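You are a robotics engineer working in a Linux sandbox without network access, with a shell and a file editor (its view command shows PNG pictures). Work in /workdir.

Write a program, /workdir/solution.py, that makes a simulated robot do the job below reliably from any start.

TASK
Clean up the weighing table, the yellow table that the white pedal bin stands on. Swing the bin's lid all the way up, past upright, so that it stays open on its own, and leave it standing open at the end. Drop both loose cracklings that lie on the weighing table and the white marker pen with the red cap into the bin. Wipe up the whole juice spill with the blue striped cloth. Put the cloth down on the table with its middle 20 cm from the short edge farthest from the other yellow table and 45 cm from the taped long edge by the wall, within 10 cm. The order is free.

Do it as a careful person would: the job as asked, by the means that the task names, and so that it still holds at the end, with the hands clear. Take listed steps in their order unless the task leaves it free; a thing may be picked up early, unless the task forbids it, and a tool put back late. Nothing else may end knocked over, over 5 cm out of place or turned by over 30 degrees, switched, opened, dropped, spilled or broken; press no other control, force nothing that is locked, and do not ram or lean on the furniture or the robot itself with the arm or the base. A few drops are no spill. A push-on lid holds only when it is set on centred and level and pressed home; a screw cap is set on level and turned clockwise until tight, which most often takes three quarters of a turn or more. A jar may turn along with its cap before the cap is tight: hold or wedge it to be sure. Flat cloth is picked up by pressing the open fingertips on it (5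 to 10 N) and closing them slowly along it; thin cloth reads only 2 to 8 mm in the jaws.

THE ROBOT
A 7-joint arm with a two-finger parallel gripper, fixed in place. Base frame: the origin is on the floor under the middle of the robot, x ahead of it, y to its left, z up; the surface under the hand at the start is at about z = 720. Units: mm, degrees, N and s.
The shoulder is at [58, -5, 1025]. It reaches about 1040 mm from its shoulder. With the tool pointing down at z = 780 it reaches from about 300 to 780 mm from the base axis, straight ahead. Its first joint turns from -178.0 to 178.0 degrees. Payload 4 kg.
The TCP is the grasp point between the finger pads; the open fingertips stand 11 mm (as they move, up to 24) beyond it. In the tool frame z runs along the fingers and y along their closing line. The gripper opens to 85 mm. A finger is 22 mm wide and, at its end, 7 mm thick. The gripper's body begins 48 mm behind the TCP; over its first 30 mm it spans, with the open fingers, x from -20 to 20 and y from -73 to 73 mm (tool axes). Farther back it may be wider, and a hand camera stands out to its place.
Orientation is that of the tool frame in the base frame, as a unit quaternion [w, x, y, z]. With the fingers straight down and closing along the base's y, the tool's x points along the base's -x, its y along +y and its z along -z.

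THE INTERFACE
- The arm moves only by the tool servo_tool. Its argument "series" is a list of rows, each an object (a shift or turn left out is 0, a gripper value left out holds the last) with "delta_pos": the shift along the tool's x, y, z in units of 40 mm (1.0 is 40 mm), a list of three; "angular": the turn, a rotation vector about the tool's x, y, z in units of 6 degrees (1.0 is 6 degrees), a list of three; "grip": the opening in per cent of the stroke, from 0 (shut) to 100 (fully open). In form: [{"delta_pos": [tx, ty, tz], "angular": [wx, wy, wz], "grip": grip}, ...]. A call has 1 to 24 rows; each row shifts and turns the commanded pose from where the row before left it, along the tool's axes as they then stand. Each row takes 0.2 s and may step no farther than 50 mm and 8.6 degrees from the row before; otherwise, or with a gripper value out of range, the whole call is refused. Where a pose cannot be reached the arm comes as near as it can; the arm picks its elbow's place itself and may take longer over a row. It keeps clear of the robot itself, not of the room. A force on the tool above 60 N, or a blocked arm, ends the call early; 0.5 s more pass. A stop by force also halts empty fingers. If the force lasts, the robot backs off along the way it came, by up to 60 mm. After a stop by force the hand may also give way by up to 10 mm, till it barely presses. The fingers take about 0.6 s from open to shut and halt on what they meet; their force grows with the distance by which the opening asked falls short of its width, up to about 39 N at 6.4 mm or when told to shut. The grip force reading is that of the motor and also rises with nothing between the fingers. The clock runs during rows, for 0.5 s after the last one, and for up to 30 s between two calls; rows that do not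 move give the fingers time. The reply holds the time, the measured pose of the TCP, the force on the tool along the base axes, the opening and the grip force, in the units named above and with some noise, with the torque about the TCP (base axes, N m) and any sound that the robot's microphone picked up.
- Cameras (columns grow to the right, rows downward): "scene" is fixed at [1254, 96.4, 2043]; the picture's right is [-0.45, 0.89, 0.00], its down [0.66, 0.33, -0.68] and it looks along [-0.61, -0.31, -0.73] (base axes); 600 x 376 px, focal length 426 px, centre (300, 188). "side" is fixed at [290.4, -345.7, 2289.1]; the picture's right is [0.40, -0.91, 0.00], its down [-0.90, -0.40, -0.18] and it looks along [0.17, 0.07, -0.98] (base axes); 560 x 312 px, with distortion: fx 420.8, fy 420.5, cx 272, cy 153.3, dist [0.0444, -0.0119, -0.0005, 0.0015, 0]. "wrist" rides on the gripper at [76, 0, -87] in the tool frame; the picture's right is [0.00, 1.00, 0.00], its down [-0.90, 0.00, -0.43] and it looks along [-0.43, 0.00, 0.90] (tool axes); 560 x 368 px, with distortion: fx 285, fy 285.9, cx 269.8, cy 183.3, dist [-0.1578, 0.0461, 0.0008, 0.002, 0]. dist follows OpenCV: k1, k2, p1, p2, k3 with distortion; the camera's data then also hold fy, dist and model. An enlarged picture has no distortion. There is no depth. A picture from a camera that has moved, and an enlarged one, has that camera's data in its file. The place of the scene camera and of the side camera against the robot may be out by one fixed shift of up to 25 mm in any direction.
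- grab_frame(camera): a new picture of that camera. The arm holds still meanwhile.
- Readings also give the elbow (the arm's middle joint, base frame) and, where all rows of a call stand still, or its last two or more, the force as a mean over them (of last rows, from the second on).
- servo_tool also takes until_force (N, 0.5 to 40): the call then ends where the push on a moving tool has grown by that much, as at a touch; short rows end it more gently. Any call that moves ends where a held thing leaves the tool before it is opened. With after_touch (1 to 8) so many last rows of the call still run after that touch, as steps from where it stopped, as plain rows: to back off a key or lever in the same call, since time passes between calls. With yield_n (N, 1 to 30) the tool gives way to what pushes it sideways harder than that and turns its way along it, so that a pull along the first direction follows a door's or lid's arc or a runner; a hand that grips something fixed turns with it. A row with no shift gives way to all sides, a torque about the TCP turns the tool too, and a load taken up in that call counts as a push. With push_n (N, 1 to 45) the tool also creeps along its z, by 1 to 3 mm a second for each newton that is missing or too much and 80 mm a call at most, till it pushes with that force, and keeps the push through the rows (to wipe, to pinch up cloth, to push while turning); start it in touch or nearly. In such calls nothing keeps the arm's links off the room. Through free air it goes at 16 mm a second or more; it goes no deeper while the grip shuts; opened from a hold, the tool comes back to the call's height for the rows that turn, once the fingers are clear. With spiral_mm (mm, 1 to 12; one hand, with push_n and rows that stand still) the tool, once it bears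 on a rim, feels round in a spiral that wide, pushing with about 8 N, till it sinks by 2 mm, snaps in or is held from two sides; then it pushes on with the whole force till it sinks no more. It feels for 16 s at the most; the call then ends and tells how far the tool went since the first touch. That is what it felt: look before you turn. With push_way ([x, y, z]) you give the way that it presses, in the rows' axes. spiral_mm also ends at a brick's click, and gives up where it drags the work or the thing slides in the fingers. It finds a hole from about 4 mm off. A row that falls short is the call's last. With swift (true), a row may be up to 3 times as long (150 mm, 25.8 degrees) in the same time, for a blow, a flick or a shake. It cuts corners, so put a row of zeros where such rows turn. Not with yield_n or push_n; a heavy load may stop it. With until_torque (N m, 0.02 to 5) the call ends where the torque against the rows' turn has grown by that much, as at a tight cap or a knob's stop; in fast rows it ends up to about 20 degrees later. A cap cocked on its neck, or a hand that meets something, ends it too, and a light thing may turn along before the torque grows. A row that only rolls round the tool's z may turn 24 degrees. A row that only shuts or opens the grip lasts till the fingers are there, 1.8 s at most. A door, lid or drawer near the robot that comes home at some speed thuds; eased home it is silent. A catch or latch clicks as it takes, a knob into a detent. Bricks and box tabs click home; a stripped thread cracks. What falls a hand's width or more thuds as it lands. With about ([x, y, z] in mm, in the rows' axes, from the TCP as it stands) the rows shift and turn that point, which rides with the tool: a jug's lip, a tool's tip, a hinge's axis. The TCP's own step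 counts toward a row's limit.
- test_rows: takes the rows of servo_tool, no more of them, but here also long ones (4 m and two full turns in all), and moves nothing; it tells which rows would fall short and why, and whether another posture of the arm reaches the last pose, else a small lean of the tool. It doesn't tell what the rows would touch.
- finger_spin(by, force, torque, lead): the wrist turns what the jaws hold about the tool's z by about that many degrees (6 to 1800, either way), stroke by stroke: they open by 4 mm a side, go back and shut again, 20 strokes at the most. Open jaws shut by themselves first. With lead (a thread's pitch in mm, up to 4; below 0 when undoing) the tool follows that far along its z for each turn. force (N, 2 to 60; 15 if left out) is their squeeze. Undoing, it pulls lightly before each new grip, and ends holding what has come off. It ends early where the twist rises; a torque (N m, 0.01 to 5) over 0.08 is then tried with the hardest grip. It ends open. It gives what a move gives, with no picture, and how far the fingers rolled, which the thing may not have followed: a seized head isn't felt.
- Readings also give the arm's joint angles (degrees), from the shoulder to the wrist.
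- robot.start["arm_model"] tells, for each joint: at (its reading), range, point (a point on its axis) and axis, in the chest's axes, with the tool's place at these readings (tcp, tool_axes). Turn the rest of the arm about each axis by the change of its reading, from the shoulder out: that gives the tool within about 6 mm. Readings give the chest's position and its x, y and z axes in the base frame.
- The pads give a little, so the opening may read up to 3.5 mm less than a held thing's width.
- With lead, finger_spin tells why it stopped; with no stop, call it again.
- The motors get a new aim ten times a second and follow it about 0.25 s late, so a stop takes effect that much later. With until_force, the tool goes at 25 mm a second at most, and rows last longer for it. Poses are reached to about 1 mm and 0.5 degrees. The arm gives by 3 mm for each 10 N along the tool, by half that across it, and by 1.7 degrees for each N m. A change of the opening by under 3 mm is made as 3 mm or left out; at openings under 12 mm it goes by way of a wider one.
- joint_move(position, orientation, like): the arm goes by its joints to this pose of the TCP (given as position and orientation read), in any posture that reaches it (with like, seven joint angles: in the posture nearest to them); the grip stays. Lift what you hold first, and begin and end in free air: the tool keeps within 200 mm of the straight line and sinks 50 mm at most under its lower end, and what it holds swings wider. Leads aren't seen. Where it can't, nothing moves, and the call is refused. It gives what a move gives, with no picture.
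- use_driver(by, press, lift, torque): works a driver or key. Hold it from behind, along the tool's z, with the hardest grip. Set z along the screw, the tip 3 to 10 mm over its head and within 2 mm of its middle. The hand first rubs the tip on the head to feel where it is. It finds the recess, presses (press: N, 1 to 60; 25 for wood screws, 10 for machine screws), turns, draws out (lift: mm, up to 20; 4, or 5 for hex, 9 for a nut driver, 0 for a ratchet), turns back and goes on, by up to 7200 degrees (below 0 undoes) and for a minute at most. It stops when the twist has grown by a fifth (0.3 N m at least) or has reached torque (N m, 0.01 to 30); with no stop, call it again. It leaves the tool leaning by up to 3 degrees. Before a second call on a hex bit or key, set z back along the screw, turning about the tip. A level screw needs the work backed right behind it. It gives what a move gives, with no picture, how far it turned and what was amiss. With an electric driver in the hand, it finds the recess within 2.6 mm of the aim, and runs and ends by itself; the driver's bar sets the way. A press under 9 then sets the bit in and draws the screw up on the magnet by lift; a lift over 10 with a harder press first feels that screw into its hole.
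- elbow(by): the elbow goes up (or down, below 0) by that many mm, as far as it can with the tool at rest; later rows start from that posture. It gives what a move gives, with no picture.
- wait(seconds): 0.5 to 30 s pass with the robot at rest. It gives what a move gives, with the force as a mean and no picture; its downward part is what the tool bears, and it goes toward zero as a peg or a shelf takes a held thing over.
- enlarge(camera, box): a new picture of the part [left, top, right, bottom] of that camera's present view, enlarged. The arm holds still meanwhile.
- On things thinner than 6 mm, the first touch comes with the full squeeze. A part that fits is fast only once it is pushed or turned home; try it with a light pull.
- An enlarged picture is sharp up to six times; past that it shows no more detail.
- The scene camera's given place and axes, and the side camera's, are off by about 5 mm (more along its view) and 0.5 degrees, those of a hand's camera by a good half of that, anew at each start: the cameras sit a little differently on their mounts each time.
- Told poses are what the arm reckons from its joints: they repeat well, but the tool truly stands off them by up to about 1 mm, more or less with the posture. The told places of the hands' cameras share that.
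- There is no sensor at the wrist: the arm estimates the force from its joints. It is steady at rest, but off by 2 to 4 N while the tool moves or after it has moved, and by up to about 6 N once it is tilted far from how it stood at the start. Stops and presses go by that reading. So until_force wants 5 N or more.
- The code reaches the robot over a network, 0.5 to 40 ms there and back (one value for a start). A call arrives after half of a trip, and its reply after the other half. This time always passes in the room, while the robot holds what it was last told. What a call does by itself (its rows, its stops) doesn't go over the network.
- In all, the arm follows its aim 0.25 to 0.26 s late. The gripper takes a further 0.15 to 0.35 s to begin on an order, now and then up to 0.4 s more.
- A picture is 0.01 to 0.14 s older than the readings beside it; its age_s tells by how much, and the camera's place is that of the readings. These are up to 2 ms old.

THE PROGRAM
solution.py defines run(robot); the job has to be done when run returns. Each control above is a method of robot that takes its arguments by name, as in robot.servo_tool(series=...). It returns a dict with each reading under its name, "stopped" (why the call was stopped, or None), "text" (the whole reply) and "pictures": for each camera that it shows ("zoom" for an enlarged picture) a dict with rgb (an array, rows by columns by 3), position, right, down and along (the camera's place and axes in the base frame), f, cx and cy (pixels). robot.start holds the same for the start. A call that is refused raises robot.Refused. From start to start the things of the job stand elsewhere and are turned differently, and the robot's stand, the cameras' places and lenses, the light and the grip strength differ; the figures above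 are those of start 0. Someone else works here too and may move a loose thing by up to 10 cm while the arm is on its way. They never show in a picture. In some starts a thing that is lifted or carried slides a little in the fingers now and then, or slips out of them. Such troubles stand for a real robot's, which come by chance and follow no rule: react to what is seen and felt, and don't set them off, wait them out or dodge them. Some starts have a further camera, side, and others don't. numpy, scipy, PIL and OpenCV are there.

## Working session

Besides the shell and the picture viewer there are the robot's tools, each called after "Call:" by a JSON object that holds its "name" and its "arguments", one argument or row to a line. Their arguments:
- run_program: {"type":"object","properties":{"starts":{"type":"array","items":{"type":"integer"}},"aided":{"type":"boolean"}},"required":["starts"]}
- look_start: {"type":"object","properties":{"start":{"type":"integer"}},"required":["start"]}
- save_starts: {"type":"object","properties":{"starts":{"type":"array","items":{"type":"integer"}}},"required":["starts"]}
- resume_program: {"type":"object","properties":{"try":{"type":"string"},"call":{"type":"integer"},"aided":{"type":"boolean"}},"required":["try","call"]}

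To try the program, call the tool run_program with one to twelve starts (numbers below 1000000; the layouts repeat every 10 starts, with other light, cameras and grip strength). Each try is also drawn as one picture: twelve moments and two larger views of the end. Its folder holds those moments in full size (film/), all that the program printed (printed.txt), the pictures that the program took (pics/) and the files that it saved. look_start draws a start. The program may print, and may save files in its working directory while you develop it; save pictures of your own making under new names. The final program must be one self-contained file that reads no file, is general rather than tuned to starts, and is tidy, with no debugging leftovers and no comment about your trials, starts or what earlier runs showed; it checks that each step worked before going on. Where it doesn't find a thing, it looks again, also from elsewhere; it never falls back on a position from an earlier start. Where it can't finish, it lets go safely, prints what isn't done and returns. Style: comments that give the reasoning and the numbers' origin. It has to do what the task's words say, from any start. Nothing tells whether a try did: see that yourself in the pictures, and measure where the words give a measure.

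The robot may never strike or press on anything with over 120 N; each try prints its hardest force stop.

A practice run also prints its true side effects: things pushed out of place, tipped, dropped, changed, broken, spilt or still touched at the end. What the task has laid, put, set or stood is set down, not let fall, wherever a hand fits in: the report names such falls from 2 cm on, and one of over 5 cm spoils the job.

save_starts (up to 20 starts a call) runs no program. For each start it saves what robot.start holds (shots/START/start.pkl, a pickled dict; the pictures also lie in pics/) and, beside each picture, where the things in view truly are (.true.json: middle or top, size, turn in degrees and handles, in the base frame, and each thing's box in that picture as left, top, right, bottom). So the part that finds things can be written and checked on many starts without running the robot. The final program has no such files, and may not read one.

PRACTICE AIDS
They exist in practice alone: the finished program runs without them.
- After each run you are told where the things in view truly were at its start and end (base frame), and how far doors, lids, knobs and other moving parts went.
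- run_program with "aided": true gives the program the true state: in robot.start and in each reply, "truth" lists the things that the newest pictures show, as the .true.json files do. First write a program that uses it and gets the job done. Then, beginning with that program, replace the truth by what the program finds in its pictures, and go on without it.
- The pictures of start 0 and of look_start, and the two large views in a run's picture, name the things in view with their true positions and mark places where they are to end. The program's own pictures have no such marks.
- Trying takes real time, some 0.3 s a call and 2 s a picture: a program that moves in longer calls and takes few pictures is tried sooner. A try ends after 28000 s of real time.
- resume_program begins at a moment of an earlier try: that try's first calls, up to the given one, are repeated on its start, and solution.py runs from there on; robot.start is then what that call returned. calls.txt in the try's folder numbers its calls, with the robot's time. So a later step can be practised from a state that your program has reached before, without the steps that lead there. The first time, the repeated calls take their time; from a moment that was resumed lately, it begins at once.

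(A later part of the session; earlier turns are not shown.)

View /workdir/pics/k.png

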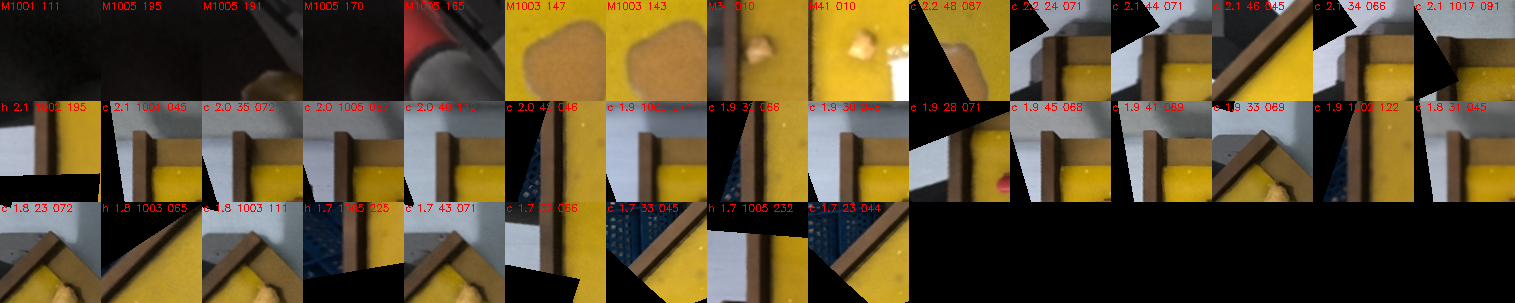

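```bash
cd /workdir && ls . src dev runs && wc -l src/* && cat src/a_head.py src/b_see.py
```

```text
.:
__pycache__
dev
mont.py
pics
runs
shots
solution.py
src
start0

dev:
build.sh
close.pkl
data.py
drops.py
e1.py
e2.py
e3.py
e4.py
e5.py
e6.py
e7.py
e8.py
ed.py
exp1.py
exp2.py
hard.pkl
lab.pkl
lib0.py
mk2.py
near.py
newf.py
nocloth.py
sheet.py
sol.py
state.py
t1.py
t10.py
t11.py
t12.py
t13.py
t14.py
t15.py
t16.py
t17.py
t2.py
t3.py
t4.py
t5.py
t6.py
t7.py
t8.py
t9.py
tr.sh
trace.py
wb.py
x1.py
x2.py

runs:
002_start0
003_start9
004_start9
005_start9
006_start9
007_start9
008_start9
009_start20
009_start21
009_start22
009_start23
009_start24
009_start25
009_start26
009_start27
009_start28
009_start29
010_start30
010_start33
010_start35
011_start30
011_start31
011_start32
011_start33
011_start34
011_start36
011_start37
011_start38
011_start39
012_start35
012_start39
013_start32
013_start33
013_start35
013_start36
013_start37
013_start39
014_start20
014_start21
014_start25
014_start29
014_start30
014_start31
014_start35
014_start39
015_start23
015_start24
015_start26
015_start28
015_start32
015_start35
015_start37
015_start39
016_start40
016_start41
016_start42
016_start43
016_start44
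016_start45
016_start46
016_start47
016_start48
016_start49
017_start42
018_start42
019_start42
021_start1000
021_start1014
021_start1017
021_start19
021_start42
021_start48
022_start1001
022_start1002
022_start1003
022_start1005
022_start1009
022_start1010
023_start1001
023_start1002
023_start1003
023_start1005
023_start1009

src:
a_head.py
b_see.py
c_arm.py
d_job.py
  244 src/a_head.py
  315 src/b_see.py
  196 src/c_arm.py
  641 src/d_job.py
 1396 total
"""Clean up the weighing table.

The robot surveys the table, swings the bin's lid open by its tab, drops the
cracklings and the marker into the bin, wipes up the juice and puts the cloth
down. The small things go first, since the cloth would sweep them about.

Units are mm, degrees and N, in the base frame. Sizes are those of the things
themselves; where anything lies is always taken from this run's pictures.
"""
from collections import namedtuple

import cv2
import numpy as np
from scipy import ndimage
from scipy.spatial.transform import Rotation

UP = np.array([0.0, 0.0, 1.0])
TABLE_Z = 720.0        # given; each grasp feels for the surface as well
TABLE_BORDER = 35.0    # bare wood round the yellow cover, at its widest
GOAL_FROM_SHORT_EDGE = 200.0
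GOAL_FROM_TAPED_EDGE = 450.0
GOAL_TOLERANCE = 60.0  # 100 is allowed; the rest is for errors of measurement

# The pedal bin is a cylinder. The hinge lies on its rim, and opposite the hinge
# a flat dark tab stands out from the lid.
BIN_RADIUS = 125.0
RIM_Z = TABLE_Z + 345.0
HINGE_Z = TABLE_Z + 349.0
LID_THICKNESS = 35.0
LID_STOP = 94.0        # degrees from shut to where the lid rests open
TAB_LENGTH = 24.0
TAB_WIDTH = 80.0

CLOTH_SIDE = 300.0

# height and width are the thing's own; the jaws open 11 mm wider on each side,
# three times the error of the hand camera's place.
Kind = namedtuple("Kind", "name count height width opening")
CRACKLING = Kind("crackling", 2, 13.0, 28.0, 50.0)
MARKER = Kind("marker", 1, 18.0, 18.0, 40.0)
MARKER_LENGTH = 135.0
THINNEST = 7.0  # a crackling held on edge still reads 9 mm or more in the jaws

# A thing as seen: its middle on the table, its long axis (if it has one), and
# how clearly it showed.
Sighting = namedtuple("Sighting", "place axis score")

STROKE = 85.0


class Failure(Exception):
    """A step cannot be done; the text says why."""


class OutOfReach(Failure):
    """The hand cannot get to a place."""


# ---------------------------------------------------------------- geometry

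def unit(vector):
    return np.asarray(vector, float) / np.linalg.norm(vector)


def level(heading):
    """The level unit vector with this heading."""
    return np.array([np.cos(np.radians(heading)), np.sin(np.radians(heading)), 0.0])


def heading_of(vector):
    return float(np.degrees(np.arctan2(vector[1], vector[0])))


def wrapped(angle):
    return (angle + 180.0) % 360.0 - 180.0


def at_height(point, z):
    return np.array([point[0], point[1], z], float)


def level_distance(points, other):
    return np.linalg.norm((np.asarray(points) - other)[..., :2], axis=-1)


def turn(axis, angle):
    return cv2.Rodrigues(np.eye(3)["xyz".index(axis)] * np.radians(angle))[0]


def tool_axes(heading, lean, roll=0.0):
    """The fingers point down and `lean` towards `heading`.

    With no roll the hand camera is on the heading's side, from where it looks
    back and down, and the last joint is in the middle of its range.
    """
    return turn("z", heading) @ turn("y", -lean) @ np.diag([1.0, -1.0, -1.0]) @ turn("z", roll)


def roll_of(axes, heading):
    rightward = level(heading - 90.0)
    return float(np.degrees(np.arctan2(axes[:, 0] @ rightward, axes[:, 1] @ rightward)))


def tip_reach(opening):
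    """How far the fingertips stand beyond the TCP.

    They swing on 57 mm links, which gives the stated 11 mm open and 24 mm shut.
    """
    return 24.2 - 57.0 + np.sqrt(57.0 ** 2 - (opening / 2 - 5.0) ** 2)


def tcp_over(place, axes, opening, gap):
    """The TCP that has the fingertips round `place`, their lowest corner `gap` above it."""
    corner_drop = 11.0 * abs(axes[2, 0]) + (opening / 2 + 7.0) * abs(axes[2, 1])
    return place - axes[:, 2] * tip_reach(opening) + UP * (gap + corner_drop)


# ---------------------------------------------------------------- pictures

class Grid:
    """A square raster over the table. Pictures are redrawn on it as seen from
    above, so that sizes in it are true and different pictures can be compared."""

    def __init__(self, middle, half, cell):
        self.cell = cell
        steps = np.arange(-half, half + cell / 2, cell)
        x, y = np.meshgrid(middle[0] + steps, middle[1] + steps)
        self.points = np.dstack([x, y, np.full_like(x, TABLE_Z)])

    def sample(self, image, points):
        """The image's values at these points."""
        index = np.rint((points - self.points[0, 0]) / self.cell).astype(int)
        index = np.clip(index, 0, len(image) - 1)
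        return image[index[..., 1], index[..., 0]]

    def mask_of(self, points):
        """The cells that hold one of these points."""
        mask = np.zeros(self.points.shape[:2], bool)
        index = np.rint((points - self.points[0, 0]) / self.cell).astype(int)[:, :2]
        index = index[np.all((index >= 0) & (index < len(mask)), axis=1)]
        mask[index[:, 1], index[:, 0]] = True
        return mask

    def disc(self, diameter):
        size = int(diameter / self.cell) // 2 * 2 + 1
        return cv2.getStructuringElement(cv2.MORPH_ELLIPSE, (size, size))

    def opened(self, mask, diameter):
        """The mask without its parts narrower than `diameter`."""
        return cv2.morphologyEx(mask.astype(np.uint8), cv2.MORPH_OPEN, self.disc(diameter)) > 0

    def closed(self, mask, diameter):
        """The mask with its gaps narrower than `diameter` filled."""
        return cv2.morphologyEx(mask.astype(np.uint8), cv2.MORPH_CLOSE, self.disc(diameter)) > 0

    def distance_to(self, mask):
        cells = cv2.distanceTransform((~mask).astype(np.uint8), cv2.DIST_L2, 5)
        return np.minimum(cells, 2 * len(mask)) * self.cell

    def area(self, mask):
        return mask.sum() * self.cell ** 2

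    def blobs(self, mask, least_area):
        """The mask's connected parts, the largest first."""
        labels, count = ndimage.label(mask)
        areas = np.bincount(labels.ravel(), minlength=count + 1)[1:] * self.cell ** 2
        return [labels == i + 1 for i in np.argsort(-areas) if areas[i] >= least_area]


class View:
    """A picture with its camera. `opening` is the gripper's, for the hand camera."""

    def __init__(self, picture, opening=None):
        self.rgb = picture["rgb"]
        self.position = np.array(picture["position"], float)
        self.axes = np.array([picture["right"], picture["down"], picture["along"]], float)
        self.focal = np.array([picture["f"], picture.get("fy", picture["f"])])
        self.centre = np.array([picture["cx"], picture["cy"]])
        self.dist = picture.get("dist", np.zeros(5))
        self.opening = opening

    def project(self, points):
        """The points' pixels, and whether the picture shows them."""
        local = (points - self.position) @ self.axes.T
        depth = np.maximum(local[..., 2], 1.0)
        x, y = local[..., 0] / depth, local[..., 1] / depth
        r2 = x * x + y * y
        k1, k2, p1, p2, k3 = self.dist
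        gain = 1 + r2 * (k1 + r2 * (k2 + r2 * k3))
        pixels = self.centre + self.focal * np.stack(
            [x * gain + 2 * p1 * x * y + p2 * (r2 + 2 * x * x),
             y * gain + p1 * (r2 + 2 * y * y) + 2 * p2 * x * y], axis=-1)
        last = np.array(self.rgb.shape[1::-1]) - 1
        shown = (local[..., 2] > 1.0) & np.all((pixels >= 0) & (pixels <= last), axis=-1)
        if self.opening is not None:
            # From the camera's place on the hand, the fingers cover the picture
            # below y = 0.08, but for the gap between them, 120 mm away.
            gap = (self.opening / 2 - 9.0) / 120.0
            shown &= (y < 0.06) | ((np.abs(x) < gap) & (y < 0.5))
        return np.clip(pixels, -1e4, 1e4), shown

    def colours(self, points):
        """What the picture shows at a two-dimensional array of points."""
        pixels, shown = self.project(points)
        rgb = cv2.remap(self.rgb, pixels.astype(np.float32), None, cv2.INTER_LINEAR)
        return Colours(rgb, shown)

    def from_above(self, grid, z=TABLE_Z):
        return self.colours(grid.points + UP * (z - TABLE_Z))


class Colours:
    """Colour classes. They go by ratios, as brightness differs between cameras."""

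    def __init__(self, rgb, shown):
        self.shown = shown
        r, g, b = np.moveaxis(rgb.astype(np.float32) * shown[..., None], -1, 0)
        self.r, self.g, self.b = r, g, b
        self.high = np.maximum(np.maximum(r, g), b)
        self.low = np.minimum(np.minimum(r, g), b)
        # Blue over red is under 0.25 on the yellow cover, 0.35 to 0.6 on wood,
        # juice and cracklings, and 0.9 or more on the floor and the walls.
        self.blueness = b / np.maximum(r, 1.0)
        self.warm = (b < 0.75 * r) & (g < 1.1 * r) & (r > 20)
        cover = self.warm & (b < 0.25 * r) & (g > 0.68 * r)
        self.light = float(np.median(r[cover])) if cover.any() else 180.0
        # Hue from yellow (0) to red (1), less the cover's, so that the camera's
        # colour cast drops out. Wood and cracklings have 0.15, juice 0.25. The
        # lamps' sheen pales the cover but leaves its hue.
        hue = (r - g) / np.maximum(r - b, 1.0)
        self.redness = hue - (np.median(hue[cover]) if cover.any() else 0.2)
        self.yellow = cover | ((np.abs(self.redness) < 0.08) & (b < 0.5 * r))
        self.blue = (b > 1.6 * r) & (b > 1.3 * g) & (b > 40)
        self.red = (g < 0.66 * r) & (hue > 0.72) & (r > 50)
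        self.grey = self.low > 0.72 * self.high
        # Tan is high where there is much blue, unlike on the cover, but still
        # clearly more red and green, unlike on anything white, red or blue.
        self.tan = np.maximum(np.minimum(b, 2.0 * (np.minimum(r, g) - b)), 0)


def share(masks, tops):
    """For each cell, the share of the pictures showing it in which the mask is set."""
    return np.sum(masks, axis=0) / np.maximum(np.sum([top.shown for top in tops], axis=0), 1)


# ---------------------------------------------------------------- the table

def yellow_cover(views, grid):
    """The yellow surface nearest the robot, or None."""
    tops = [view.from_above(grid) for view in views]
    yellow = grid.opened(share([top.yellow for top in tops], tops) > 0.3, 25.0)
    parts = grid.blobs(grid.closed(yellow, 60.0), 200.0 ** 2)
    return min(parts, key=lambda part: level_distance(grid.points[part], 0).min(), default=None)


class Table:
    """The table's rectangle. `along` runs along its long edges and `across` from
    the robot's side to the opposite one, which is the taped side by the wall."""

    def __init__(self, views):
        grid = Grid((0, 0), 1600.0, 5.0)
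        cover = yellow_cover(views, grid)
        if cover is None:
            raise Failure("the yellow table was not found")
        # The table's edge is where cover and wood end in most of the pictures; wood
        # farther from the cover than the border is wide belongs to something else.
        tops = [view.from_above(grid) for view in views]
        warm = share([top.warm for top in tops], tops) > 0.5
        points = grid.points[warm & (grid.distance_to(cover) < TABLE_BORDER)]
        _, size, angle = cv2.minAreaRect(points[:, :2].astype(np.float32))
        across = level(angle if size[0] < size[1] else angle + 90.0)
        self.across = across * np.sign(across @ points.mean(axis=0))
        self.along = np.cross(UP, self.across)
        self.ends = self._edges(points @ self.along, points @ self.across)
        self.sides = self._edges(points @ self.across, points @ self.along)

    @staticmethod
    def _edges(values, sideways):
        """Two opposite edges, each a median over 25 mm strips, so that things
        that hide or overhang a part of an edge do not count."""
        strips = (sideways // 25.0).astype(int)
        spans = [(values[strips == i].min(), values[strips == i].max()) for i in np.unique(strips)]
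        lows, highs = np.transpose(spans)
        return np.array([np.percentile(lows, 20), np.percentile(highs, 80)])

    def point(self, along, across):
        return at_height(self.along * along + self.across * across, TABLE_Z)

    def inset(self, points):
        """How far the points lie inside the nearest edge (below 0: outside)."""
        along, across = points @ self.along, points @ self.across
        return np.minimum(np.minimum(along - self.ends[0], self.ends[1] - along),
                          np.minimum(across - self.sides[0], self.sides[1] - across))

    def cloth_goal(self, views):
        """Where the cloth is to end, or None if the views miss the other table."""
        grid = Grid(self.point(self.ends.mean(), self.sides.mean()), 2000.0, 10.0)
        yellow = np.any([view.from_above(grid).yellow for view in views], axis=0)
        others = grid.blobs(grid.opened(yellow & (self.inset(grid.points) < -100.0), 50.0), 150.0 ** 2)
        if not others:
            return None
        other = grid.points[others[0]].mean(axis=0) @ self.along
        far_end = self.ends[np.argmax(np.abs(self.ends - other))]
        return self.point(far_end + np.sign(other - far_end) * GOAL_FROM_SHORT_EDGE,
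                          self.sides[1] - GOAL_FROM_TAPED_EDGE)


# ---------------------------------------------------------------- the bin

def spot_bin(views, table):
    """Roughly where the bin stands: at the lid's height, only the lid itself is
    white from every point of view."""
    grid = Grid(table.point(table.ends.mean(), table.sides.mean()), 800.0, 8.0)
    white = np.ones(grid.points.shape[:2], np.float32)
    seen_by = np.zeros(white.shape, int)
    for view in views:
        top = view.from_above(grid, HINGE_Z + LID_THICKNESS / 3)
        white = np.where(top.shown, np.minimum(white, top.low / view.from_above(grid).light), white)
        seen_by += top.shown
    white[(seen_by < 2) | (table.inset(grid.points) < 0)] = 0
    disc = grid.disc(2 * BIN_RADIUS).astype(np.float32)
    score = cv2.filter2D(white, -1, disc / disc.sum())
    best = np.unravel_index(np.argmax(score), score.shape)
    return grid.points[best] if score[best] > 0.6 else None


def fit_lid(view, guess):
    """The bin's middle from a picture from above, by a circle through the points
    where the lid's white ends; None if they make no circle of the lid's size."""
    rays = np.array([level(angle) for angle in range(0, 360, 3)])
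    radii = np.arange(60.0, 190.0, 0.5)
    seen = view.colours(at_height(guess, HINGE_Z + 4.0) + rays[:, None] * radii[:, None])
    fall = -ndimage.gaussian_filter1d(seen.low, 2.0, axis=1, order=1)
    fall[~ndimage.binary_erosion(seen.shown, np.ones((1, 17)))] = 0
    outline = rays[:, :2] * radii[np.argmax(fall, axis=1), None]
    good = fall.max(axis=1) > 0
    for tolerance in (20.0, 8.0, 4.0, 2.0, 2.0):
        if good.sum() < len(rays) / 2:
            return None
        fit = np.linalg.lstsq(np.c_[2 * outline[good], np.ones(good.sum())],
                              (outline[good] ** 2).sum(axis=1), rcond=None)[0]
        radius = np.sqrt(fit[2] + fit[:2] @ fit[:2])
        good = np.abs(np.linalg.norm(outline - fit[:2], axis=1) - radius) < tolerance
    return at_height(guess[:2] + fit[:2], TABLE_Z) if abs(radius - BIN_RADIUS) < 8.0 else None


def find_tab(views, middle):
    """The direction from the bin's middle to the lid's tab, or None.

    The tab is dark grey in every view. Dark things down on the table shift
    against the lid from view to view, and do not end where the tab would.
    """
    rays = np.array([level(angle) for angle in range(360)])
    radii = BIN_RADIUS + np.arange(5.0, TAB_LENGTH - 6.0)
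    ring = at_height(middle, HINGE_Z + 4.0) + rays[:, None] * radii[:, None]
    lid = at_height(middle, HINGE_Z + 20.0) + rays[:, None] * BIN_RADIUS / 2
    rings = [view.colours(ring) for view in views]
    dark = [seen.shown & ~seen.warm & (seen.high < 0.7 * np.median(view.colours(lid).high))
            for view, seen in zip(views, rings)]
    darkness = (share(dark, rings) > 0.99).mean(axis=1)
    span = int(np.degrees(TAB_WIDTH / radii.mean())) // 2 * 2 + 1
    flank = np.full(6, -0.5 / 12)
    score = ndimage.correlate1d(darkness, np.r_[flank, np.full(span, 1 / span), flank], mode="wrap")
    return rays[np.argmax(score)] if score.max() > 0.6 else None


class Bin:
    """The bin's place, and `front`, the direction from its middle to the tab."""

    def __init__(self, middle, front):
        self.middle, self.front = middle, front
        self.hinge = at_height(middle - front * BIN_RADIUS, HINGE_Z)

    def lid_axes(self, angle):
        """With the lid at this angle: from the hinge to the tab, and out of its top."""
        cos, sin = np.cos(np.radians(angle)), np.sin(np.radians(angle))
        return self.front * cos + UP * sin, UP * cos - self.front * sin

    def clearance(self, points):
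        """The points' distance from the bin and from its lid standing open."""
        body = np.maximum(level_distance(points, self.middle) - BIN_RADIUS, points[..., 2] - RIM_Z)
        to_tab, outward = self.lid_axes(LID_STOP)
        offset = points - (self.hinge + to_tab * BIN_RADIUS)
        depth = offset @ outward
        beside = np.linalg.norm(offset - depth[..., None] * outward, axis=-1) - BIN_RADIUS - TAB_LENGTH
        return np.minimum(body, np.maximum(beside, np.maximum(-depth, depth - LID_THICKNESS)))

    def _patch(self, view, angle, radii, width):
        """The colours on a rectangle in the plane of the lid at this angle, between
        two distances from the hinge; None if the picture shows too little of it."""
        radius, sideways = np.meshgrid(np.linspace(*radii, 13), np.linspace(-width / 2, width / 2, 13))
        patch = view.colours(self.hinge + radius[..., None] * self.lid_axes(angle)[0]
                             + sideways[..., None] * np.cross(UP, self.front))
        return patch if patch.shown.mean() > 0.3 else None

    def tab_in_place(self, view):
        """Seen from in front and above, the dark tab ends against the bin's white wall."""
        end = 2 * BIN_RADIUS + TAB_LENGTH
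        tab = self._patch(view, 0.0, (end - 18.0, end - 8.0), TAB_WIDTH / 2)
        wall = self._patch(view, 0.0, (end + 6.0, end + 16.0), TAB_WIDTH / 2)
        return bool(tab and wall) and np.median(tab.high[tab.shown]) < 0.75 * np.median(wall.low[wall.shown])

    def mouth_is_dark(self, view):
        """Whether the picture looks into the black inside of the bin."""
        mouth = self._patch(view, 0.0, (0.4 * BIN_RADIUS, 1.6 * BIN_RADIUS), 1.2 * BIN_RADIUS)
        return bool(mouth) and np.percentile(mouth.high[mouth.shown], 60) < 0.45 * np.percentile(view.rgb, 99)

    def stands_open(self, view):
        """Whether the picture shows the dark mouth and the white lid upright behind it."""
        lid = self._patch(view, LID_STOP, (0.4 * BIN_RADIUS, 1.6 * BIN_RADIUS), 1.2 * BIN_RADIUS)
        return bool(lid) and lid.grey[lid.shown].mean() > 0.9 and self.mouth_is_dark(view)


# ---------------------------------------------------------------- loose things

def long_parts(image, grid):
    """The image without the bright spots that no 45 mm line fits into."""
    half = int(22.5 / grid.cell)
    ends = [np.rint(level(angle)[:2] * half).astype(int) for angle in range(0, 180, 15)]
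    lines = [cv2.line(np.zeros((2 * half + 1,) * 2, np.uint8), tuple(half - end), tuple(half + end), 1)
             for end in ends]
    return np.max([cv2.morphologyEx(image, cv2.MORPH_OPEN, line) for line in lines], axis=0)


def find_cracklings(view, grid, table):
    """Round tan spots of a crackling's size. The juice, the wooden border and
    the pouches' clear flaps are tan too, but longer."""
    top = view.from_above(grid, TABLE_Z + CRACKLING.height / 2)
    tan = cv2.GaussianBlur(top.tan, (0, 0), 1.2 / grid.cell)
    contrast = cv2.morphologyEx(tan, cv2.MORPH_OPEN, grid.disc(11.0)) - long_parts(tan, grid)
    usable = (table.inset(grid.points) > -10.0) & (grid.distance_to(~top.shown) > CRACKLING.width / 2)
    found = []
    for blob in grid.blobs(contrast > 0.03 * top.light, 200.0):
        peak = contrast[blob].max()
        blob &= contrast > 0.2 * peak
        place = grid.points[blob].mean(axis=0)
        # A disc is four standard deviations wide.
        narrow, wide = 4 * np.sqrt(np.abs(np.linalg.eigvalsh(np.cov(grid.points[blob][:, :2].T, bias=True))))
        red = max(np.median(top.r[blob]), 1.0)
        if (grid.sample(usable, place) and narrow > 15.0 and wide < min(39.0, 1.9 * narrow)
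                and peak > 0.09 * red and 0.25 < np.median(top.b[blob]) / red < 0.57):
            found.append(Sighting(place, None, float(peak / red)))
    return found


def crackling_outline(view, place):
    """The points that a crackling seen from close by covers, its shaded side included."""
    grid = Grid(place, 32.0, 0.5)
    top = view.from_above(grid, TABLE_Z + CRACKLING.height / 2)
    radius = level_distance(grid.points, place)
    mask = np.select([radius < 6.0, radius < CRACKLING.width / 2 + 1.0, radius < CRACKLING.width / 2 + 9.0],
                     [cv2.GC_FGD, cv2.GC_PR_FGD, cv2.GC_PR_BGD], cv2.GC_BGD).astype(np.uint8)
    cover = top.yellow & (mask == cv2.GC_BGD)
    if cover.any():  # its shadow has the cover's hue
        mask[(mask != cv2.GC_FGD) & (top.blueness < np.median(top.blueness[cover]) + 0.07)
             & (top.redness < 0.06)] = cv2.GC_BGD
    cv2.grabCut(np.dstack([top.r, top.g, top.b]).astype(np.uint8), mask, None, None, None, 3, cv2.GC_INIT_WITH_MASK)
    inside = np.isin(mask, (cv2.GC_FGD, cv2.GC_PR_FGD))
    return grid.points[grid.blobs(grid.opened(inside, 3.0), 0.0)[0]]


def marker_outline(sighting):
    along, beside = np.meshgrid(np.linspace(-0.5, 0.5, 200) * MARKER_LENGTH, np.linspace(-0.5, 0.5, 30) * MARKER.width)
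    return sighting.place + np.outer(along, sighting.axis) + np.outer(beside, np.cross(UP, sighting.axis))


def find_markers(view, grid, table):
    """A red cap and a red tail, the pen's length apart, with white between them."""
    top = view.from_above(grid, TABLE_Z + MARKER.height / 2)
    red = grid.closed(top.red & (table.inset(grid.points) > -MARKER_LENGTH / 2), 7.0)
    patches = [grid.points[blob] for blob in grid.blobs(red, 30.0)[:10]]
    found = []
    for i, cap in enumerate(patches):
        for tail in patches[i + 1:]:
            axis = unit(cap.mean(axis=0) - tail.mean(axis=0))
            start, end = (tail @ axis).min(), (cap @ axis).max()
            if abs(end - start - MARKER_LENGTH) > 20.0:
                continue
            place = cap.mean(axis=0) + axis * ((start + end) / 2 - cap.mean(axis=0) @ axis)
            barrel = place + np.arange(-50.0, 10.0)[:, None] * axis
            white = float(grid.sample(top.grey & (top.low > 0.5 * top.light), barrel).mean())
            if white > 0.4:
                found.append(Sighting(place, axis, white))
    return found


def find_things(kind, view, grid, table):
    """The things of this kind in the picture, the clearest first."""
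    finder = find_markers if kind is MARKER else find_cracklings
    return sorted(finder(view, grid, table), key=lambda sighting: -sighting.score)


def cloth_mask(top, grid):
    """Blue, with the 12 mm white stripes filled in."""
    return grid.closed(grid.opened(top.blue, 6.0), 40.0)


def find_cloth(view, grid, table):
    """The cloth's cells, or None. The blue crates stand off the table."""
    cloth = cloth_mask(view.from_above(grid), grid) & (table.inset(grid.points) > 0)
    return next(iter(grid.blobs(cloth, 70.0 ** 2)), None)


def find_puddle(views, grid, table):
    """The cells of the largest orange-brown patch that is wider than a crackling
    and lies on the cover, or None."""
    tops = [view.from_above(grid) for view in views]
    juice = share([top.warm & ~top.yellow & ~top.red & (top.redness > 0.12) for top in tops], tops) > 0.5
    juice = ndimage.binary_fill_holes(grid.closed(juice & (table.inset(grid.points) > TABLE_BORDER), 7.0))
    cover = share([top.yellow | top.blue for top in tops], tops) > 0.5
    for patch in grid.blobs(grid.opened(juice, CRACKLING.width + 8.0), 30.0 ** 2):
        if cover[np.abs(grid.distance_to(patch) - 14.0) < 6.0].mean() > 0.6:
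            return patch
    return None


def find_wet(view, grid):
    """The cells with juice on them, down to drops 4 mm across.

    Drops are bluer and less green than the cover round them, or else mirror a
    lamp in pure white. Shadows and stains are not bluer, and the cover's pale
    specks and sheen are not less green.
    """
    top = view.from_above(grid)
    clean = top.yellow.astype(np.float32)

    def around(image):
        sigma = 15.0 / grid.cell
        return cv2.GaussianBlur(image * clean, (0, 0), sigma) / (cv2.GaussianBlur(clean, (0, 0), sigma) + 1e-6)

    wet = (top.blueness > around(top.blueness) + 0.1) & ((top.g < 0.95 * around(top.g)) | top.grey)
    cloth = ndimage.binary_propagation(cloth_mask(top, grid), mask=grid.opened(top.shown & ~top.yellow, 4.0))
    return grid.opened(grid.closed(wet, 3.0), 4.0) & (grid.distance_to(cloth) > 10.0)


def find_clutter(views, grid, table):
    """The cells of things that the cloth must not touch: whatever lies on the
    cover and is neither juice nor the cloth itself."""
    tops = [view.from_above(grid) for view in views]
    other = [top.shown & ~top.yellow & ~(top.warm & (top.redness > 0.12))
             & (grid.distance_to(cloth_mask(top, grid)) > 20.0) for top in tops]
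    clutter = grid.opened((share(other, tops) > 0.5) & (table.inset(grid.points) > TABLE_BORDER), 12.0)
    return sum(grid.blobs(clutter, 35.0 ** 2), np.zeros_like(clutter))


def count_in_bin(kind, view, middle):
    """How many things of this kind show on the bin's floor, 25 mm up. In its
    shade they are no brighter than the floor, but that is grey."""
    grid = Grid(middle, BIN_RADIUS, 1.0)
    top = view.from_above(grid, TABLE_Z + 25.0 + kind.height / 2)
    r, g, b = (cv2.GaussianBlur(channel, (0, 0), 1.5) for channel in (top.r, top.g, top.b))
    coloured = (level_distance(grid.points, middle) < BIN_RADIUS) & (r - b > np.maximum(0.35 * r, 8.0))
    red = coloured & (r - g > 0.7 * (r - b))
    if kind is MARKER:
        return min(1, len(grid.blobs(grid.opened(red, 7.0), 150.0)))
    tan = grid.blobs(grid.opened(coloured & ~red, 11.0), 200.0)
    # Two that touch make one patch of twice the size.
    return min(kind.count, sum(1 + (grid.area(patch) > 1.2 * kind.width ** 2) for patch in tan))
```

```bash
cd /workdir && cat src/c_arm.py
```

```text
# ---------------------------------------------------------------- the arm

# The hand's outermost points in the tool frame: fingertips, knuckles, camera, wrist.
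HAND_OUTLINE = np.array(
    [[x, side * y, z] for side in (-1, 1) for x, y, z in [
        (0, 0, 24), (0, 50, 11), (20, 73, -48), (-20, 73, -48), (0, 73, -110), (100, 25, -87),
        (95, 45, -160), (-60, 30, -110), (45, 45, -310), (-45, 45, -310)]], float)
LEANS = sorted(range(-30, 61, 2), key=abs)


class Arm:
    """Moves in base-frame poses, each a pair of TCP position and tool axes."""

    def __init__(self, robot):
        self.robot = robot
        self._note(robot.start)
        model = robot.start["arm_model"]
        joints = np.array(model["point"], float)
        chest_axes = np.array(robot.start["chest axes"], float)
        self.shoulder = at_height(joints[0], joints[1][2]) @ chest_axes + robot.start["chest position"]
        self.upper_arm = np.linalg.norm(joints[3] - joints[1])
        self.forearm = np.linalg.norm(joints[5] - joints[3])
        self.hand = np.linalg.norm(model["tcp"] - joints[5])
        self.camera_error = np.zeros(3)  # in the tool frame
        self.asked = self.opening
        self.colour_gains = self._white_balance(View(robot.start["pictures"]["wrist"]))

    def _white_balance(self, view):
        """The gains that take out the hand camera's colour cast, which can make
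        white look tan. The links of the open fingers are a neutral black."""
        y, z = np.meshgrid(np.r_[-46:-35, 36:47], np.arange(-52.0, -44.0))
        seen = view.colours(np.dstack([np.full(y.shape, 20.0), y, z]) @ self.axes.T + self.position)
        black = seen.high <= 1.5 * np.median(seen.high)
        means = np.array([channel[black].mean() + 1.0 for channel in (seen.r, seen.g, seen.b)])
        return np.clip(means[1] / means, 0.8, 1.25)

    def _note(self, reply):
        w, x, y, z = reply["orientation"]
        self.reply = reply
        self.position = np.array(reply["position"], float)
        self.axes = Rotation.from_quat([x, y, z, w]).as_matrix()
        self.opening = float(reply["gripper_width"])

    @property
    def tips(self):
        return self.position + self.axes[:, 2] * tip_reach(self.opening)

    def bearing(self, point):
        return heading_of(point - self.shoulder)

    def radius(self, point):
        return level_distance(point, self.shoulder)

    def polar(self, bearing, radius, z):
        return at_height(self.shoulder + level(bearing) * radius, z)

    def reaches(self, position, axes):
        """The elbow's range allows 243 to 735 mm from shoulder to wrist; 30 mm are kept in hand."""
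        return 273.0 < np.linalg.norm(position - axes[:, 2] * self.hand - self.shoulder) < 705.0

    def least_lean(self, place, gap):
        """The least lean with which the fingertips reach this height over `place`."""
        for lean in LEANS:
            axes = tool_axes(self.bearing(place), lean)
            if self.reaches(tcp_over(place, axes, 0.0, gap), axes):
                return lean
        raise OutOfReach("the place is out of reach")

    def pose_over(self, place, gap, roll=0.0):
        axes = tool_axes(self.bearing(place), self.least_lean(place, gap), roll)
        return tcp_over(place, axes, 0.0, gap), axes

    def _upright_posture(self, position, axes):
        """The joint angles for a pose with the whole arm in one upright plane, the elbow up."""
        wrist = position - axes[:, 2] * self.hand - self.shoulder
        a, b, c = self.upper_arm, self.forearm, np.linalg.norm(wrist)
        wrist_slope, spread, bend, tool_slope = np.degrees(np.arccos(np.clip(
            [wrist[2] / c, (a * a + c * c - b * b) / (2 * a * c), (c * c - a * a - b * b) / (2 * a * b), axes[2, 2]],
            -1.0, 1.0)))
        slope, heading = wrist_slope - spread, heading_of(wrist)
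        return np.array([heading, slope, 0.0, bend, 0.0, tool_slope - slope - bend, -roll_of(axes, heading)])

    def square_up(self, position, axes):
        """Go by the joints to a pose in free air, in the upright posture."""
        orientation = np.roll(Rotation.from_matrix(axes).as_quat(), 1)
        self._note(self.robot.joint_move(position=position.tolist(), orientation=orientation.tolist(),
                                         like=self._upright_posture(position, axes).tolist()))
        if self.reply["stopped"]:
            raise Failure(self.reply["stopped"])

    def raise_elbow(self):
        """Turns of the tool swing the elbow aside little by little; bring it back up."""
        slope = np.radians(self._upright_posture(self.position, self.axes)[1])
        sag = self.shoulder[2] + self.upper_arm * np.cos(slope) - self.reply["elbow"][2]
        if sag > 20.0:
            self._note(self.robot.elbow(by=float(sag)))

    def _rows(self, poses, step):
        rows, position, axes = [], self.position, self.axes
        for goal, goal_axes in poses:
            rotation = Rotation.from_matrix(axes.T @ goal_axes).as_rotvec(degrees=True)
            count = int(max(np.linalg.norm(goal - position) / step, np.linalg.norm(rotation) / 8.0)) + 1
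            for _ in range(count):
                rows.append({"delta_pos": (axes.T @ (goal - position) / count / 40.0).tolist(),
                             "angular": (rotation / count / 6.0).tolist()})
                axes = axes @ Rotation.from_rotvec(rotation / count, degrees=True).as_matrix()
            position = goal
        return rows

    def move(self, poses, step=40.0, opening=None, **options):
        """Go straight from pose to pose, at most `step` a row. With until_force,
        tell whether it touched; any other stop is a failure."""
        rows = self._rows(poses, step)
        if opening is not None:
            rows[0]["grip"], self.asked = 100.0 * opening / STROKE, opening
        for first in range(0, len(rows), 24):
            self._note(self.robot.servo_tool(series=rows[first:first + 24], **options))
            if self.reply["stopped"]:
                if "until_force" in options:
                    return True
                raise Failure(self.reply["stopped"])
        if np.linalg.norm(self.position - poses[-1][0]) > 25.0:
            raise Failure("the arm fell short of its aim")
        return False

    def shift(self, offset, **options):
        return self.move([(self.position + offset, self.axes)], **options)

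    def touch_down(self, depth):
        """Sink until the hand touches. 7 N is clear of the force reading's drift."""
        if not self.shift(-UP * depth, step=3.5, until_force=7.0):
            raise Failure("the table was not felt where it should be")

    def grip(self, opening, step=8.0, **options):
        """Move the fingers there by `step` a row, and give them time to arrive."""
        count = int(abs(opening - self.opening) / step) + 1
        rows = [{"grip": float(np.clip(100.0 * value / STROKE, 0.0, 100.0))}
                for value in np.linspace(self.opening, opening, count + 1)[1:]]
        self.asked = opening
        self._note(self.robot.servo_tool(series=rows + [{}] * 2, **options))

    def squeeze(self):
        """Close until the fingers bear on something; tell whether they do.

        The full grip can crush a crackling. Each step, a little over the least
        that the gripper makes, adds some 12 N. The motor's force can be high for
        a moment as the fingers land, so they must also stand short of their aim.
        """
        while self.opening > THINNEST and self.asked > 0.0 and (
                self.reply["grasp_force"] < 8.0 or self.opening - self.asked < 2.5):
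            before = self.opening
            self.grip(max(self.asked - 3.3, 0.0))
            if self.opening > before + 0.5:  # they are on their way round by a wider opening
                self.wait(1.5)
        return self.opening > THINNEST

    def wait(self, seconds):
        self._note(self.robot.wait(seconds=seconds))

    def _hand_view(self, picture):
        view = View(picture, self.opening)
        view.position -= self.axes @ self.camera_error
        view.rgb = np.minimum(np.rint(view.rgb * self.colour_gains), 255).astype(np.uint8)
        return view

    def look(self):
        return self._hand_view(self.robot.grab_frame(camera="wrist")["pictures"]["wrist"])

    def look_enlarged(self, points):
        """An enlarged picture of the part of the hand camera's view that holds the points."""
        view = self.look()
        pixels, shown = view.project(points)
        if shown.mean() < 0.5:
            raise Failure("the place to inspect is out of the hand camera's view")
        box = np.r_[np.floor(pixels[shown].min(axis=0)), np.ceil(pixels[shown].max(axis=0))]
        return self._hand_view(self.robot.enlarge(camera="wrist", box=box.astype(int).tolist())["pictures"]["zoom"])

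    def arc(self, start, end):
        """Poses from start to end that swing round the base instead of cutting past
        it, and that roll the hand through the middle of the last joint's range."""
        def parts(position, axes):
            bearing = self.bearing(position)
            roll = roll_of(axes, bearing)
            tilt = Rotation.from_matrix(turn("z", -bearing) @ axes @ tool_axes(0.0, 0.0, roll).T)
            return np.r_[bearing, self.radius(position), position[2], roll, tilt.as_rotvec()]

        def pose(bearing, radius, z, roll, *tilt):
            return (self.polar(bearing, radius, z),
                    turn("z", bearing) @ Rotation.from_rotvec(tilt).as_matrix() @ tool_axes(0.0, 0.0, roll))

        first, last = parts(*start), parts(*end)
        last[0] = first[0] + wrapped(last[0] - first[0])
        count = int(max(np.linalg.norm(end[0] - start[0]) / 75.0, abs(last[3] - first[3]) / 45.0)) + 2
        return [pose(*values) for values in np.linspace(first, last, count)[1:]]
```

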